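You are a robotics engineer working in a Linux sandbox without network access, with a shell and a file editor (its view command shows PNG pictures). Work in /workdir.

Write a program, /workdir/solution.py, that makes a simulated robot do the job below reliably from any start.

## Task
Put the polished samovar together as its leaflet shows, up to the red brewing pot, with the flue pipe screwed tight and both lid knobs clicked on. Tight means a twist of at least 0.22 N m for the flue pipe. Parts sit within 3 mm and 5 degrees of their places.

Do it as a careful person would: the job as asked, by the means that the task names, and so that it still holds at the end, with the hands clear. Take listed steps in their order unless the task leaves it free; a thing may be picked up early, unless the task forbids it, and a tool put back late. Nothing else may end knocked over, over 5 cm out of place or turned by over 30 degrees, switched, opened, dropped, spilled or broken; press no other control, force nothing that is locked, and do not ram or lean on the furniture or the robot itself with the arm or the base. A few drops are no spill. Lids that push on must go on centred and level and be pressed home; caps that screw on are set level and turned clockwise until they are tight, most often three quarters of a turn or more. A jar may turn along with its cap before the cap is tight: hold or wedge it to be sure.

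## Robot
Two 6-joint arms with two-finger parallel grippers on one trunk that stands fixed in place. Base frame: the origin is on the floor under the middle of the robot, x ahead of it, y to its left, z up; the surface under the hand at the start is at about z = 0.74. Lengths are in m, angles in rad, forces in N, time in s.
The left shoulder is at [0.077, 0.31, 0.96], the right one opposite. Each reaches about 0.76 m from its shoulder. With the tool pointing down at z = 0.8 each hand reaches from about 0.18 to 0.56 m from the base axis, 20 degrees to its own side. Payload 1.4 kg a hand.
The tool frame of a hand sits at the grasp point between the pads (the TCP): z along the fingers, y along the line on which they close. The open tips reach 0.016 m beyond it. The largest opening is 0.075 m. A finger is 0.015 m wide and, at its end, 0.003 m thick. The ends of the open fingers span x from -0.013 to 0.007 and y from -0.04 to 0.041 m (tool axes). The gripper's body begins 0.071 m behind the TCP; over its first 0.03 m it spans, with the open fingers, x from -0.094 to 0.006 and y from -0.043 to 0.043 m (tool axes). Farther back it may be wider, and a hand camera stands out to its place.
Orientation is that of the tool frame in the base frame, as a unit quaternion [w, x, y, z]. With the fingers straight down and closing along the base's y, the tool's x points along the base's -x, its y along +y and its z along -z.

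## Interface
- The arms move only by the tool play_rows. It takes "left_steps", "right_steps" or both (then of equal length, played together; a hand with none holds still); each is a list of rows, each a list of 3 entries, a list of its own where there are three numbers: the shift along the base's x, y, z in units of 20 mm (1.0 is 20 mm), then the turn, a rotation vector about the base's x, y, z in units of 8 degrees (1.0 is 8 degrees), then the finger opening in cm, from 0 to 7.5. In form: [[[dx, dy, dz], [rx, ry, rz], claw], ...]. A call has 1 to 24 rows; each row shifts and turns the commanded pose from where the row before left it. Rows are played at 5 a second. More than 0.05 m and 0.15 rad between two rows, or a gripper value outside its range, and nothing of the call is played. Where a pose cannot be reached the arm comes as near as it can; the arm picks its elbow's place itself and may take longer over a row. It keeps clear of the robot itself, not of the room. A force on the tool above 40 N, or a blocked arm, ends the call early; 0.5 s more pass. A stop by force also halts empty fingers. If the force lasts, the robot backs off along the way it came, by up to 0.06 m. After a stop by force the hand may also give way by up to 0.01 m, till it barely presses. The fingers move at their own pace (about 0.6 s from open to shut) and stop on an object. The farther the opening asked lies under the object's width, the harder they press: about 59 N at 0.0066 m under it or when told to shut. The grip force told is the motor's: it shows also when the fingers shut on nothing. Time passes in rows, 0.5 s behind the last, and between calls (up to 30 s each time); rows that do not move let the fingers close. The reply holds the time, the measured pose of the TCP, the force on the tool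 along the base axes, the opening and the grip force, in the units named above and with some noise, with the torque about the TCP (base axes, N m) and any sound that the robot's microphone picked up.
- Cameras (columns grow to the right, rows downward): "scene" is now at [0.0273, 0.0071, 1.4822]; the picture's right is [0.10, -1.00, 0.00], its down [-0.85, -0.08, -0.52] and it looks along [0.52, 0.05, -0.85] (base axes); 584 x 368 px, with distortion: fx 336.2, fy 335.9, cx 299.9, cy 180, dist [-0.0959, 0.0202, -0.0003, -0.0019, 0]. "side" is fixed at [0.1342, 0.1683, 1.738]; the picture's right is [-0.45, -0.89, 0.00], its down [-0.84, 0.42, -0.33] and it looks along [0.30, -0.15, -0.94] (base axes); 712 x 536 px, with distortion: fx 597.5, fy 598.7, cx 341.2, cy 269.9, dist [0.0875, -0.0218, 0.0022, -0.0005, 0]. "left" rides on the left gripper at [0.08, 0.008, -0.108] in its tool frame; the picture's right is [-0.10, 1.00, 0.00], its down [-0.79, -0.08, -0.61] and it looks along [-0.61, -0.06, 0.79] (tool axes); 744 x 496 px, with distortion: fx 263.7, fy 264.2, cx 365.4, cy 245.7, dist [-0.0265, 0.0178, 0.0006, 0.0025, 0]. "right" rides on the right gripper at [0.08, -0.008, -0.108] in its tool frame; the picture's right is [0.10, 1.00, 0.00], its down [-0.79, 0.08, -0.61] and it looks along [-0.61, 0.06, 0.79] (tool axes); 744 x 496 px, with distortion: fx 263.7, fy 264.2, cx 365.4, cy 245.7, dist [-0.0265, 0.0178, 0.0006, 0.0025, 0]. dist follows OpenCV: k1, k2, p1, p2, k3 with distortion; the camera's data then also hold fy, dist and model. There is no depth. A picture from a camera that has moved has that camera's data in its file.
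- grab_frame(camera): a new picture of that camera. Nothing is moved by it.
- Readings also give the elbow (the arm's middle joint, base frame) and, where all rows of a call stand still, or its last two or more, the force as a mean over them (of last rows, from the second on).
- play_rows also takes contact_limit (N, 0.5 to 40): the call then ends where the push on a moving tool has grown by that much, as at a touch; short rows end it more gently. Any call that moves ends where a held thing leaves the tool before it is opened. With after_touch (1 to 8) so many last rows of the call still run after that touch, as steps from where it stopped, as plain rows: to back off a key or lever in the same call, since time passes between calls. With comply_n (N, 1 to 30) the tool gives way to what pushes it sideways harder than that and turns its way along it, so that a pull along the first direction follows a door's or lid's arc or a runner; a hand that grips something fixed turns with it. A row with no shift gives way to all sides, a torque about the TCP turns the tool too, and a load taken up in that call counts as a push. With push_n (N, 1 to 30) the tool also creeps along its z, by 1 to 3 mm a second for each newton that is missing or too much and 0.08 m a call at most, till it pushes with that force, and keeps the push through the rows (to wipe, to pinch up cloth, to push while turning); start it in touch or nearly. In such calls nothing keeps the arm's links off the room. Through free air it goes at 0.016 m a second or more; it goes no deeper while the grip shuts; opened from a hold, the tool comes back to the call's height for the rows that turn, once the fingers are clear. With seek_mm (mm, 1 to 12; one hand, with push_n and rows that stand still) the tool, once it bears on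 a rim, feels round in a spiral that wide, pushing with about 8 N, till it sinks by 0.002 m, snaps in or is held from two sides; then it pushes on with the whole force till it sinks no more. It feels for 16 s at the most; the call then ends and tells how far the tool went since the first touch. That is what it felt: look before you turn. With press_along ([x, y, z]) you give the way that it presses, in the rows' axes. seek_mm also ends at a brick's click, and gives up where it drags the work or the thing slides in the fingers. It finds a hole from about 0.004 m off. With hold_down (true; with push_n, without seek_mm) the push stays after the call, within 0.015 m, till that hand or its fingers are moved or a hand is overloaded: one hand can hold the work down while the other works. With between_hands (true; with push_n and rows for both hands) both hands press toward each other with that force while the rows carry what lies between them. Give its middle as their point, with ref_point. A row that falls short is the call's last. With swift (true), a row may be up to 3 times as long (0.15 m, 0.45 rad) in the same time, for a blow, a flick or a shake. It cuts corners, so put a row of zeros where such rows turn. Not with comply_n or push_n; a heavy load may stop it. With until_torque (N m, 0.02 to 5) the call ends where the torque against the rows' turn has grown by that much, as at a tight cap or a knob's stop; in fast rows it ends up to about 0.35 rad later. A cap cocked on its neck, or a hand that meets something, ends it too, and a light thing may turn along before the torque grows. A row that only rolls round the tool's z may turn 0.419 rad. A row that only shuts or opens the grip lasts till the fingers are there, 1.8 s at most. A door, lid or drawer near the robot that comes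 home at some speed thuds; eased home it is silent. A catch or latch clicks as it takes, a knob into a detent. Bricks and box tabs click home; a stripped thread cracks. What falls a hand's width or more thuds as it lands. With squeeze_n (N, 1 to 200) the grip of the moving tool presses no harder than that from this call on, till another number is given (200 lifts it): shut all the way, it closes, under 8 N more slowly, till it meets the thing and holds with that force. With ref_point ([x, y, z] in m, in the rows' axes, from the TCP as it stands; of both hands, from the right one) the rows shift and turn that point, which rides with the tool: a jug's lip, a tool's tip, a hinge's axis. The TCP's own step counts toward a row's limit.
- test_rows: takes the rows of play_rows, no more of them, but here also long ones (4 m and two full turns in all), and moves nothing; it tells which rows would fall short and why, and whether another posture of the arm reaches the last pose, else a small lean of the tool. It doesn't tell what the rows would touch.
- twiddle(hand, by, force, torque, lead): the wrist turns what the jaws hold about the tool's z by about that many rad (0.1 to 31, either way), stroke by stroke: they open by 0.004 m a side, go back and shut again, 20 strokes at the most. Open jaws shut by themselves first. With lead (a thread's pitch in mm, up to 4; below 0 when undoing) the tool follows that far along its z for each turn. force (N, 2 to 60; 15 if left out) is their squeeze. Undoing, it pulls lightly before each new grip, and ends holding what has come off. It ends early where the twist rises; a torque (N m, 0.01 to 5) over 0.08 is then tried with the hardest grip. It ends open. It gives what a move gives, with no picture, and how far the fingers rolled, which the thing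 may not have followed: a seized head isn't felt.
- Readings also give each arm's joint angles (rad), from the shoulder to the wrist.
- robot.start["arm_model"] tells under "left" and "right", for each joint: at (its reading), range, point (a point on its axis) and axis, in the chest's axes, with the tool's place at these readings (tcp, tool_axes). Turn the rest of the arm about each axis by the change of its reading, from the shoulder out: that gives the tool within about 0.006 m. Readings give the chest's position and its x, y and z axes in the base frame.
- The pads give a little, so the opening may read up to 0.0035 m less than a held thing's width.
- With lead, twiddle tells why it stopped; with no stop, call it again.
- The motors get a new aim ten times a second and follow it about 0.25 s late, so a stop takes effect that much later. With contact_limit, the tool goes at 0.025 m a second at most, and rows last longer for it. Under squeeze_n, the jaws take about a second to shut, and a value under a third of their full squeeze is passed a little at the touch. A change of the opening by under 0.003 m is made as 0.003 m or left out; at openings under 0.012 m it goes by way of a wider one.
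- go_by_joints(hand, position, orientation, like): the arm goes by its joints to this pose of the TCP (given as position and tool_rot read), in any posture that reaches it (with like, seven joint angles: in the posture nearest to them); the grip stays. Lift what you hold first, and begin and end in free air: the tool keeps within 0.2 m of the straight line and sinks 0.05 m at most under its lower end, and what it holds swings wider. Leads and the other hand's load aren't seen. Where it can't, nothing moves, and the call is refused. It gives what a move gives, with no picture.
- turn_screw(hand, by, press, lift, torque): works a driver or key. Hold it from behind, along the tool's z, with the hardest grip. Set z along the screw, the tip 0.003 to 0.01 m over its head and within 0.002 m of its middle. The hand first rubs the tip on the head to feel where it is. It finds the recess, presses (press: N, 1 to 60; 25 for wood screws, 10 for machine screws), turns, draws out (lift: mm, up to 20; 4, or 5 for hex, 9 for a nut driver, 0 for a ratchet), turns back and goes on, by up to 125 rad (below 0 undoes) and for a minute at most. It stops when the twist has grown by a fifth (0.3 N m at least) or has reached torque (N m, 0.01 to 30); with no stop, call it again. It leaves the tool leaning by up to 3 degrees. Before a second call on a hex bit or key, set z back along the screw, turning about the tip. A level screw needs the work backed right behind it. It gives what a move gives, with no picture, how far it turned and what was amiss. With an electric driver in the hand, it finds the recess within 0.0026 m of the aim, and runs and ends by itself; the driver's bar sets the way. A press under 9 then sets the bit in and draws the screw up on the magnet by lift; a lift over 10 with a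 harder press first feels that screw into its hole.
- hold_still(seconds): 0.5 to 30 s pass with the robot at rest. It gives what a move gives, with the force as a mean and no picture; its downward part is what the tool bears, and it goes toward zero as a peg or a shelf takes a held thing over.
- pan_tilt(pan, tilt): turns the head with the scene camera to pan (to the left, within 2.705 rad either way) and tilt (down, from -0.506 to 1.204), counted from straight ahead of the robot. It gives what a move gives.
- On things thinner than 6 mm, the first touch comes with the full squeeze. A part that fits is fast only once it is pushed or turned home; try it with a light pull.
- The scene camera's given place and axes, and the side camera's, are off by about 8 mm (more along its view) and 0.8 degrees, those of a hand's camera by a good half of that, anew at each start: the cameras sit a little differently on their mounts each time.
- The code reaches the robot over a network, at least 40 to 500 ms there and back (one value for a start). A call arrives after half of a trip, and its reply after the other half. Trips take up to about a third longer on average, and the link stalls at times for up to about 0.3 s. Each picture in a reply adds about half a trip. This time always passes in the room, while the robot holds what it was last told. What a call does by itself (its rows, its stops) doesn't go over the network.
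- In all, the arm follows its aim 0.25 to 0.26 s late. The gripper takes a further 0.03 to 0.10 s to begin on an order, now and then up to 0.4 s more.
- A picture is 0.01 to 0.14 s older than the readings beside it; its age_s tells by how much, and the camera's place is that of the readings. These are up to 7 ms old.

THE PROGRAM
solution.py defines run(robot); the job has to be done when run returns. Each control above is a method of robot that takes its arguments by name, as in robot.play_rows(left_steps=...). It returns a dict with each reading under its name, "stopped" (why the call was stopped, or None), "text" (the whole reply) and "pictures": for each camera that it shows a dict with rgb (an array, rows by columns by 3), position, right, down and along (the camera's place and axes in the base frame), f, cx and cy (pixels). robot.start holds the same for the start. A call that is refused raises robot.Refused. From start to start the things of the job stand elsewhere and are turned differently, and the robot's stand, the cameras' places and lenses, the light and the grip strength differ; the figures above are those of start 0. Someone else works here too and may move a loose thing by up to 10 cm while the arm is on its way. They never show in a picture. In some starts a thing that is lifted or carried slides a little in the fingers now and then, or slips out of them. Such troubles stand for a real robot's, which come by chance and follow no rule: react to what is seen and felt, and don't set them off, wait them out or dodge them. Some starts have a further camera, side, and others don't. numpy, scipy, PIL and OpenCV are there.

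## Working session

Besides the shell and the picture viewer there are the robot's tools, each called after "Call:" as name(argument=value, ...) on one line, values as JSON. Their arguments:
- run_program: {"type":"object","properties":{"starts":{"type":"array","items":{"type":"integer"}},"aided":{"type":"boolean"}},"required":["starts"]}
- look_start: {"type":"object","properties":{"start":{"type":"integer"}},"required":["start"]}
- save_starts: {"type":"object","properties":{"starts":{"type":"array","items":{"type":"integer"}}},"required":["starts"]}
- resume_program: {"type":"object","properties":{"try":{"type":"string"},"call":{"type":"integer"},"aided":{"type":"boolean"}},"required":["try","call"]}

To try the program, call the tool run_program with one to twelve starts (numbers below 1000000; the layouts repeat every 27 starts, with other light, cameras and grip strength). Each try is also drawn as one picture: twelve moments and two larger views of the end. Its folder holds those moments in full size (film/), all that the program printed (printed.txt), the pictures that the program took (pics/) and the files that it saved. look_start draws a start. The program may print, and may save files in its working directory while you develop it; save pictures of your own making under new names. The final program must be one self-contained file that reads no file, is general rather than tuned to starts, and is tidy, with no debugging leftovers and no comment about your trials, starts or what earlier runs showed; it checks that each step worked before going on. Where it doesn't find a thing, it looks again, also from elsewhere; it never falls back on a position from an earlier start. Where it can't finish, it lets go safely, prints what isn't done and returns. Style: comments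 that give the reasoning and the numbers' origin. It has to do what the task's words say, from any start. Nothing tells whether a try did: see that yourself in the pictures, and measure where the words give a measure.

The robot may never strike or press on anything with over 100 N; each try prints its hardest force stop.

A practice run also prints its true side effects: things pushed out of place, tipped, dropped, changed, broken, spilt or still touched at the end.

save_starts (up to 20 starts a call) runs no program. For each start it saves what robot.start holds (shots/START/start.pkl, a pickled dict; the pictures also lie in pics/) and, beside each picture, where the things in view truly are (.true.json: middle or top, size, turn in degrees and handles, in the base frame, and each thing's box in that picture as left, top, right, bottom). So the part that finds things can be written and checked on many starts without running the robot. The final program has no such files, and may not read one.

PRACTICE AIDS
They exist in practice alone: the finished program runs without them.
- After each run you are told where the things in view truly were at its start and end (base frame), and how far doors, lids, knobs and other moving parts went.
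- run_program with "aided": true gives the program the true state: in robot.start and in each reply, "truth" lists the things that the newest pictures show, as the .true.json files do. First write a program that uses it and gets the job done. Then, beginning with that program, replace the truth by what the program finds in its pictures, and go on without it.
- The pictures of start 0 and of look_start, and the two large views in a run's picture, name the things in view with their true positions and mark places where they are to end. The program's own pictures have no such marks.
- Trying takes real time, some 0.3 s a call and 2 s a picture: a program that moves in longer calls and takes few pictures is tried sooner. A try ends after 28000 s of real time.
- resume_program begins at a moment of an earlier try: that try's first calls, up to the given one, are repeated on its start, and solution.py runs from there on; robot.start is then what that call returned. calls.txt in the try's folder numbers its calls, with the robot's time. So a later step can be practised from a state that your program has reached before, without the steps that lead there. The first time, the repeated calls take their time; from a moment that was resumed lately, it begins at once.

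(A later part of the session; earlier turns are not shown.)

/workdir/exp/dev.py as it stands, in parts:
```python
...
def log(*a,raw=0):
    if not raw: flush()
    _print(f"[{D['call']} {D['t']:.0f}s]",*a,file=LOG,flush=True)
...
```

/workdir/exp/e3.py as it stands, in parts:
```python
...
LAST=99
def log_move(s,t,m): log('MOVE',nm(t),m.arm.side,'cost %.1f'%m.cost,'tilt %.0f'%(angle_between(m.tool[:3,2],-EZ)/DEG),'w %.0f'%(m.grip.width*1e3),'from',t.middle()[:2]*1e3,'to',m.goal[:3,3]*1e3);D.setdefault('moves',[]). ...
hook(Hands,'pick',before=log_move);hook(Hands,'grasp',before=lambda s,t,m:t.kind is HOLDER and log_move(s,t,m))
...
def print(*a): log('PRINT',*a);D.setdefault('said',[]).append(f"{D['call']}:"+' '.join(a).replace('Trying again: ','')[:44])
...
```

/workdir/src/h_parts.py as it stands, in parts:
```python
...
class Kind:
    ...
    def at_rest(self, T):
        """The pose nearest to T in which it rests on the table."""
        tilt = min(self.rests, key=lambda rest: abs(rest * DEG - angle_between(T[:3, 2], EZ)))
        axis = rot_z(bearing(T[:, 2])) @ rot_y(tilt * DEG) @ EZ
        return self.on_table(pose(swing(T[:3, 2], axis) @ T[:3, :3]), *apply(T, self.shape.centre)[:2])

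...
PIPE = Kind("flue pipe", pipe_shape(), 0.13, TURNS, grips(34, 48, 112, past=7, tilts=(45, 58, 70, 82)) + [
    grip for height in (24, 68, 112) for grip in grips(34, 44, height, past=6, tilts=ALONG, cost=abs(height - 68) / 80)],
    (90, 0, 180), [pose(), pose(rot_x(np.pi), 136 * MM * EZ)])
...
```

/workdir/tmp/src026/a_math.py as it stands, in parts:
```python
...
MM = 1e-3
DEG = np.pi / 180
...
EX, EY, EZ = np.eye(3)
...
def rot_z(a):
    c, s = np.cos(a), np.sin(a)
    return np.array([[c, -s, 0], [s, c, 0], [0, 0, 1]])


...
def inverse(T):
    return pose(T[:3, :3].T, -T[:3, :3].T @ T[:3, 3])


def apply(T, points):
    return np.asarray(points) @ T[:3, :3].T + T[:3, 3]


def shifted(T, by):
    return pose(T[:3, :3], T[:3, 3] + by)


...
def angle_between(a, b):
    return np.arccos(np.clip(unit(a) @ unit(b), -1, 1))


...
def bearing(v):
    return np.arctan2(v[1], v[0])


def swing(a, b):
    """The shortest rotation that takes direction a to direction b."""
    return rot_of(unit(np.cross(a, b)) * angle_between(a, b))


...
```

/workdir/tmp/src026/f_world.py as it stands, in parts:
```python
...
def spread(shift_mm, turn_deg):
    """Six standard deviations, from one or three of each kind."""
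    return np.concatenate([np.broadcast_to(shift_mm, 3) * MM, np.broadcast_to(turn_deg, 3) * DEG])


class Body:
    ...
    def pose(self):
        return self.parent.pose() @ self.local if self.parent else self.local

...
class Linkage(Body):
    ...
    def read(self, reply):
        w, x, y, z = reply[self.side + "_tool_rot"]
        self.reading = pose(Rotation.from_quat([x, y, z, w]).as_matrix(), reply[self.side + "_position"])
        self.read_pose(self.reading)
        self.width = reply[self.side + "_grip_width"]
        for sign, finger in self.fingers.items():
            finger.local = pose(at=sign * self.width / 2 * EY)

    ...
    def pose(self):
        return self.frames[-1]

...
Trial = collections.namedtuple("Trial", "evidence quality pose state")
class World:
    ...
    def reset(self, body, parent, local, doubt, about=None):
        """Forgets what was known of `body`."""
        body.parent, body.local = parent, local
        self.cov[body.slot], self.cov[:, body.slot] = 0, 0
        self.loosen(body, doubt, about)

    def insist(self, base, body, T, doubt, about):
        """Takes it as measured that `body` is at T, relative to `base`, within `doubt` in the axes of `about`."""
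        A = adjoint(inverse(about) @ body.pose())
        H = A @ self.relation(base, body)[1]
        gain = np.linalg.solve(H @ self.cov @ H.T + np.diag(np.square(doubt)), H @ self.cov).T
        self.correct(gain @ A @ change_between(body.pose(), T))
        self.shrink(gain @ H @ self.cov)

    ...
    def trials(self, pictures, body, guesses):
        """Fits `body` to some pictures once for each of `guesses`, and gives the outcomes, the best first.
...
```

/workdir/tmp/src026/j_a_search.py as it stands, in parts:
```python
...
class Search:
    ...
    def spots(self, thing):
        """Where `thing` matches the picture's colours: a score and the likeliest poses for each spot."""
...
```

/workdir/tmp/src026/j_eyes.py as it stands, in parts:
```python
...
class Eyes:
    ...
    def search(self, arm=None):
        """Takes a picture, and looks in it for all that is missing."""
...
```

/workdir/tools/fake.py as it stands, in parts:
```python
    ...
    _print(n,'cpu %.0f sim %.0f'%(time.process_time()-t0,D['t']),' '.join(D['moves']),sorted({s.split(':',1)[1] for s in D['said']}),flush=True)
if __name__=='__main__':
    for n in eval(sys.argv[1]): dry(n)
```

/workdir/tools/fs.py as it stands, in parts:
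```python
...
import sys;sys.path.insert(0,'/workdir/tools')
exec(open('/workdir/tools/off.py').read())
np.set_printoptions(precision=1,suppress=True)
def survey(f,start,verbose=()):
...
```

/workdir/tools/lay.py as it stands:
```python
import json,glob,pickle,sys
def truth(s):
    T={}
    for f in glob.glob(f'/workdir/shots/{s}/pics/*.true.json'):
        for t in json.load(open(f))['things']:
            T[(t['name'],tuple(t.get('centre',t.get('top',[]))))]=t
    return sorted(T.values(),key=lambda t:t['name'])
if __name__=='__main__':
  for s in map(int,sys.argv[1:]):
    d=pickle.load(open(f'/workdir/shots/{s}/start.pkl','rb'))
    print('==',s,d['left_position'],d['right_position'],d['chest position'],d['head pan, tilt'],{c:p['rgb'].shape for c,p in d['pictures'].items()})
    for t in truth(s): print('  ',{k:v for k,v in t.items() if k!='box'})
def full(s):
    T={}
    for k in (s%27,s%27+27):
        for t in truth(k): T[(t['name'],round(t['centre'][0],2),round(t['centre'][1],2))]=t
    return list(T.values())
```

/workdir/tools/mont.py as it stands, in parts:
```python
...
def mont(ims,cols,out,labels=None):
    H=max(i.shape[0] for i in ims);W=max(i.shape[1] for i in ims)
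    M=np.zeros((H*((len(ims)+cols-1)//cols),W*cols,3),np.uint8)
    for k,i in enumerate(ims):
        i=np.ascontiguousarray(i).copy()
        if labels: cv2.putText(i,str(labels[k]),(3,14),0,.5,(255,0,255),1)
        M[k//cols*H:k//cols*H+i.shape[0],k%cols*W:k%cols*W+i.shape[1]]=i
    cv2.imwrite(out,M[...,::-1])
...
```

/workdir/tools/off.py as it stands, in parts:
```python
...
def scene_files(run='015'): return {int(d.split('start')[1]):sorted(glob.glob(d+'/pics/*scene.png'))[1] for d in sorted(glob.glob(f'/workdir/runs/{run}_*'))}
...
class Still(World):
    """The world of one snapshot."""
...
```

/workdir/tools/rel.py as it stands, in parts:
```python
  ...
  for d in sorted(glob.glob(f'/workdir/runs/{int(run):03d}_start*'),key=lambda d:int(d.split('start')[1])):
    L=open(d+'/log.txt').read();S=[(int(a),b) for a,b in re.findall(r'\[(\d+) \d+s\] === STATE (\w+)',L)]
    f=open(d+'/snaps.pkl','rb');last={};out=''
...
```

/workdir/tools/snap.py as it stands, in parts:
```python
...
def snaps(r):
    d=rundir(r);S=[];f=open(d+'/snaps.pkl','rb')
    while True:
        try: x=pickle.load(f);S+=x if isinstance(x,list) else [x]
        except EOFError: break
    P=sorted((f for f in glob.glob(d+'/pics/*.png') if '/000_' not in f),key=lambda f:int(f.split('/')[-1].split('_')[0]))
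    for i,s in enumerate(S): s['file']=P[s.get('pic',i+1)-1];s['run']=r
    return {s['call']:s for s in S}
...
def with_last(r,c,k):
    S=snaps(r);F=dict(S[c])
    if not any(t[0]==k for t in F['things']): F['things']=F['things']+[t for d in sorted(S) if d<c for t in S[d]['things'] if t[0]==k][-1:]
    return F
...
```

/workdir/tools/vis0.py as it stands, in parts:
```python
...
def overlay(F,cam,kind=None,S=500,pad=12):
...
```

View /workdir/tmp/a.png

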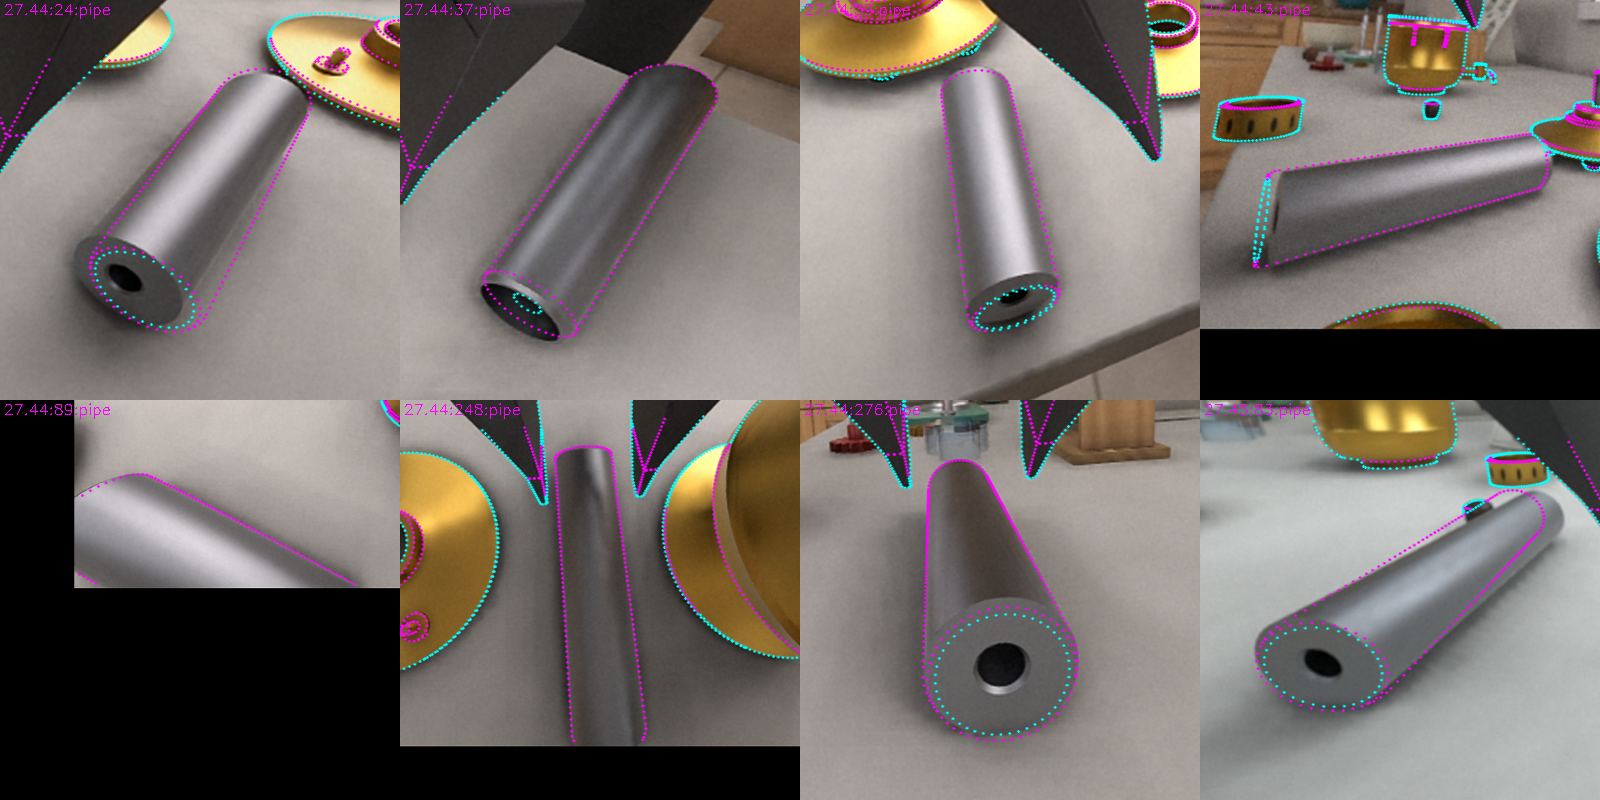

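```bash
cd /workdir && export OMP_NUM_THREADS=1 && cat > tools/pipe.py <<'E'
"""Benchmark of the end test on stored close views of the lying pipe."""
exec(open('/workdir/tools/off.py').read())
import re
def views(runs=('021','025','026','027')):
    for d in sorted(d for r in runs for d in glob.glob(f'/workdir/runs/{r}_start*')):
        r=d.split('/')[-1].replace('_start','.');S=None
        for l in open(d+'/log.txt'):
            if 'TURN pipe' in l or re.search(r'look [lr] [a-z0-9 ]*\| pipe q',l) and prev_view:
                S=S or snaps(r);c=int(l[1:].split()[0])
                if c in S:
                    F=with_last(r,c,'pipe');F['name']=f'{r}:{c}';yield F
                prev_view=False
            if 'VIEW pipe' in l: prev_view=True
            elif 'look' in l or 'STATE' in l: prev_view=False
FLIP=PIPE.mix_ups[1]
def trial(w,t,T,loose):
    def g():
        w.reset(t,None,T,loose,pose(at=apply(T,t.shape.centre)));return 0
    return (w.trials([w.pic],t,[g]) or [Trial(0,0,T,None)])[0]
def yawed(T,a,d=(0,0,0)):
    m=pose(at=apply(T,PIPE.shape.centre));return shifted(m@pose(rot_z(a*DEG))@inverse(m)@T,np.array(d)*MM)
if __name__=='__main__':
    out=[]
    for F in views():
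        w=Still(F);t=next(t for t in w.things if t.kind is PIPE);T=PIPE.at_rest(t.pose())
        best=[max((trial(w,t,yawed(T@f,a,(x,y,0)),spread((5,5,.5),(.3,.3,4))) for a in(-8,-4,0,4,8) for x,y in((0,0),(4,4),(-4,-4))),key=lambda r:r.evidence) for f in(pose(),FLIP)]
        best.sort(key=lambda r:-r.evidence)
        print(F['name'],'tilt %.0f'%(angle_between(T[:3,2],EZ)/DEG),'q %.2f %.2f lead %.1f'%(best[0].quality,best[1].quality,best[0].evidence-best[1].evidence),flush=True)
        out.append((F,best[0].pose,best[0].quality,best[0].evidence-best[1].evidence))
    pickle.dump(out,open('/workdir/tmp/pipes.pkl','wb'))
E
time python tools/pipe.py | awk '{printf "%s t%s %s/%s L%s; ", $1,$3,$5,$6,$8} NR%5==0{print ""}'
```

```text
021.0:18 t90 0.75/0.44 L12.2; 021.0:227 t0 0.80/0.64 L17.5; 021.10:20 t90 0.78/0.50 L7.6; 021.10:284 t90 0.77/0.60 L21.9; 021.10:286 t90 0.67/0.42 L9.7; 
021.10:320 t0 0.76/0.60 L17.8; 021.11:21 t90 0.74/0.45 L13.4; 021.11:286 t0 0.79/0.60 L21.0; 021.12:17 t90 0.74/0.43 L12.5; 021.12:201 t0 0.56/0.42 L5.4; 
021.12:212 t0 0.79/0.65 L18.4; 021.13:21 t90 0.67/0.57 L2.8; 021.13:23 t90 0.70/0.41 L14.8; 021.14:22 t90 0.73/0.50 L14.2; 021.14:255 t0 0.79/0.62 L19.8; 
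021.2:27 t90 0.58/0.34 L11.4; 021.2:224 t0 0.81/0.62 L20.7; 021.4:25 t90 0.73/0.41 L12.8; 021.4:190 t0 0.73/0.63 L14.5; 021.5:20 t90 0.75/0.63 L22.3; 
021.5:244 t0 0.81/0.58 L28.7; 021.6:24 t90 0.72/0.64 L13.1; 021.6:229 t0 0.50/0.46 L10.6; 021.6:240 t0 0.66/0.62 L9.7; 021.7:21 t90 0.69/0.40 L13.8; 
021.7:326 t0 0.78/0.60 L18.8; 021.8:22 t90 0.77/0.59 L20.0; 021.8:161 t0 0.71/0.63 L12.7; 025.15:20 t90 0.68/0.61 L20.0; 025.15:268 t0 0.79/0.62 L19.5; 
025.16:18 t90 0.77/0.64 L20.4; 025.16:279 t0 0.77/0.62 L16.7; 025.17:25 t90 0.72/0.43 L12.7; 025.17:268 t0 0.81/0.62 L19.9; 025.18:31 t90 0.14/0.11 L8.2; 
025.18:39 t90 0.76/0.41 L14.3; 025.18:44 t90 0.66/0.55 L21.5; 025.18:355 t0 0.78/0.63 L18.1; 025.19:24 t90 0.77/0.45 L12.7; 025.19:242 t0 0.77/0.60 L19.2; 
025.20:21 t90 0.63/0.43 L12.3; 025.20:254 t0 0.74/0.63 L15.2; 025.21:34 t90 0.72/0.40 L11.6; 025.22:21 t90 0.71/0.49 L25.1; 025.22:243 t0 0.83/0.62 L21.3; 
025.23:21 t90 0.74/0.40 L12.1; 025.23:25 t90 0.79/0.65 L17.7; 025.23:29 t90 0.75/0.46 L10.9; 025.23:223 t90 0.19/0.15 L5.9; 025.23:230 t90 0.19/0.14 L7.4; 
025.23:237 t90 0.15/0.12 L6.5; 025.23:244 t90 0.14/0.13 L6.2; 025.23:248 t90 0.14/0.14 L2.4; 025.23:256 t90 0.14/0.14 L5.2; 025.23:263 t90 0.31/0.23 L3.8; 
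025.23:270 t90 0.30/0.30 L0.0; 025.24:23 t90 0.69/0.55 L20.9; 025.24:267 t0 0.71/0.62 L13.2; 025.25:24 t90 0.64/0.40 L10.1; 025.3:31 t90 0.72/0.57 L12.5; 
025.3:294 t0 0.79/0.60 L21.7; 026.0:18 t90 0.78/0.47 L12.1; 026.0:221 t0 0.77/0.65 L15.8; 026.1:27 t90 0.67/0.41 L9.9; 026.1:208 t0 0.48/0.36 L6.6; 
026.1:218 t0 0.76/0.63 L15.8; 026.10:20 t90 0.77/0.49 L8.5; 026.10:27 t90 0.76/0.49 L7.0; 026.10:29 t90 0.77/0.55 L26.9; 026.10:248 t0 0.47/0.37 L5.2; 
026.10:259 t0 0.80/0.61 L20.6; 026.13:21 t90 0.70/0.58 L2.2; 026.13:23 t90 0.71/0.41 L15.7; 026.13:225 t0 0.77/0.59 L20.1; 026.19:26 t90 0.74/0.49 L27.7; 
026.19:30 t90 0.73/0.43 L12.5; 026.19:39 t90 0.77/0.46 L11.4; 026.19:43 t90 0.75/0.58 L21.2; 026.19:237 t0 0.69/0.56 L11.3; 026.21:34 t90 0.73/0.41 L11.8; 
026.21:244 t0 0.83/0.69 L17.6; 026.23:21 t90 0.74/0.41 L11.9; 026.23:25 t90 0.79/0.65 L17.6; 026.23:27 t90 0.73/0.70 L20.1; 026.23:274 t0 0.80/0.66 L19.9; 
026.25:22 t90 0.64/0.40 L9.3; 026.25:239 t0 0.78/0.58 L21.6; 026.26:21 t90 0.75/0.47 L9.6; 026.26:305 t0 0.81/0.63 L19.9; 026.34:43 t90 0.68/0.42 L13.1; 
026.34:353 t0 0.44/0.43 L6.2; 026.34:364 t0 0.82/0.65 L19.4; 026.35:20 t90 0.78/0.43 L14.4; 026.35:170 t0 0.83/0.63 L21.0; 026.9:22 t90 0.73/0.43 L11.3; 
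026.9:269 t0 0.78/0.59 L19.2; 027.23:28 t90 0.75/0.40 L14.2; 027.23:35 t90 0.75/0.42 L13.1; 027.23:42 t90 0.77/0.44 L13.2; 027.23:46 t90 0.78/0.62 L22.5; 
027.23:289 t0 0.80/0.65 L20.2; 027.35:21 t90 0.77/0.45 L12.2; 027.35:155 t0 0.82/0.63 L21.0; 027.40:22 t90 0.56/0.37 L11.3; 027.40:264 t0 0.72/0.55 L18.0; 
027.41:29 t90 0.00/0.00 L0.0; 027.41:34 t90 0.70/0.52 L1.1; 027.41:36 t90 0.59/0.42 L1.4; 027.42:20 t90 0.76/0.53 L24.1; 027.42:24 t90 0.68/0.53 L2.6; 
027.42:28 t90 0.72/0.63 L22.1; 027.42:236 t0 0.81/0.63 L20.5; 027.43:18 t90 0.65/0.62 L12.4; 027.43:269 t0 0.59/0.60 L5.6; 027.44:24 t90 0.72/0.44 L11.5; 
027.44:28 t90 0.16/0.15 L5.0; 027.44:37 t90 0.68/0.45 L23.8; 027.44:39 t90 0.72/0.42 L10.1; 027.44:43 t90 0.75/0.55 L0.8; 027.44:324 t0 0.23/0.18 L7.0; 
027.44:347 t90 0.76/0.58 L24.7; 027.44:349 t90 0.78/0.46 L12.5; 027.44:385 t0 0.79/0.60 L19.9; 027.45:34 t90 0.75/0.42 L11.4; 027.45:83 t90 0.69/0.39 L15.6; 
027.45:90 t90 0.59/0.32 L13.7; 027.45:97 t90 0.61/0.32 L14.2; 027.45:104 t90 0.68/0.41 L13.5; 027.45:111 t90 0.61/0.32 L14.4; 027.45:118 t90 0.67/0.40 L11.9; 
027.45:125 t90 0.61/0.31 L15.4; 027.46:24 t90 0.77/0.45 L12.1; 027.46:268 t0 0.78/0.60 L20.3; 027.47:20 t90 0.61/0.40 L8.9; 027.47:233 t0 0.74/0.62 L18.1; 
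027.48:34 t90 0.73/0.41 L11.6; 027.48:279 t0 0.76/0.62 L15.8; 027.49:26 t90 0.72/0.55 L21.4; 027.49:267 t0 0.80/0.65 L18.3; 
real	1m50.145s
user	1m43.436s
sys	0m2.720s
```

```bash
cd /workdir && export OMP_NUM_THREADS=1 && cat > tmp/t.py <<'E'
import sys;sys.argv=['x']
exec(open('/workdir/tools/fs.py').read().split("if __name__")[0])
w,pic,s=survey(scene_files('027')[41],41)
t=next(t for t in w.things if t.kind is PIPE);ims=[]
for sc,ps in itertools.islice(s.spots(t),1):
    for T in ps:
        def guess():
            middle = pose(at=apply(T, t.shape.centre))
            w.reset(t, None, T, spread((30, 30, 0.3), (0.2, 0.2, 8)), middle)
            ray = pose(swing(EZ, (middle - pic.camera.pose())[:3, 3] + 1e-9))
            w.insist(pic.camera, t, T, spread((2, 2, 999), 999), middle @ ray);return 0
        r=w.trials([pic],t,[guess])[0];print(sc,bearing(T[:,2])/DEG,r.quality,r.evidence,bearing(r.pose[:,2])/DEG)
        for P in T,r.pose: ims.append(overlay(dict(file=scene_files('027')[41],cam=pic.camera.pose(),things=[('pipe',P)]),'pipe',300,10))
mont(ims,4,'/workdir/tmp/a.png')
E
python tmp/t.py
```

```text
41 pipe!!!  head 0.1 leaf -0.7 trunk 0.73 [-0.5 -1.3  0.   0.   0.   0.3]
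0.761685098182063 77.14285714285714 0.5820142698760011 7.191363881838029 78.46464682994338
0.761685098182063 -102.85714285714286 0.5113883599032022 11.732053974627723 -101.26892443034913
0.761685098182063 102.85714285714286 0.38221826365748474 1.7882472345502933 105.56285284952162
```

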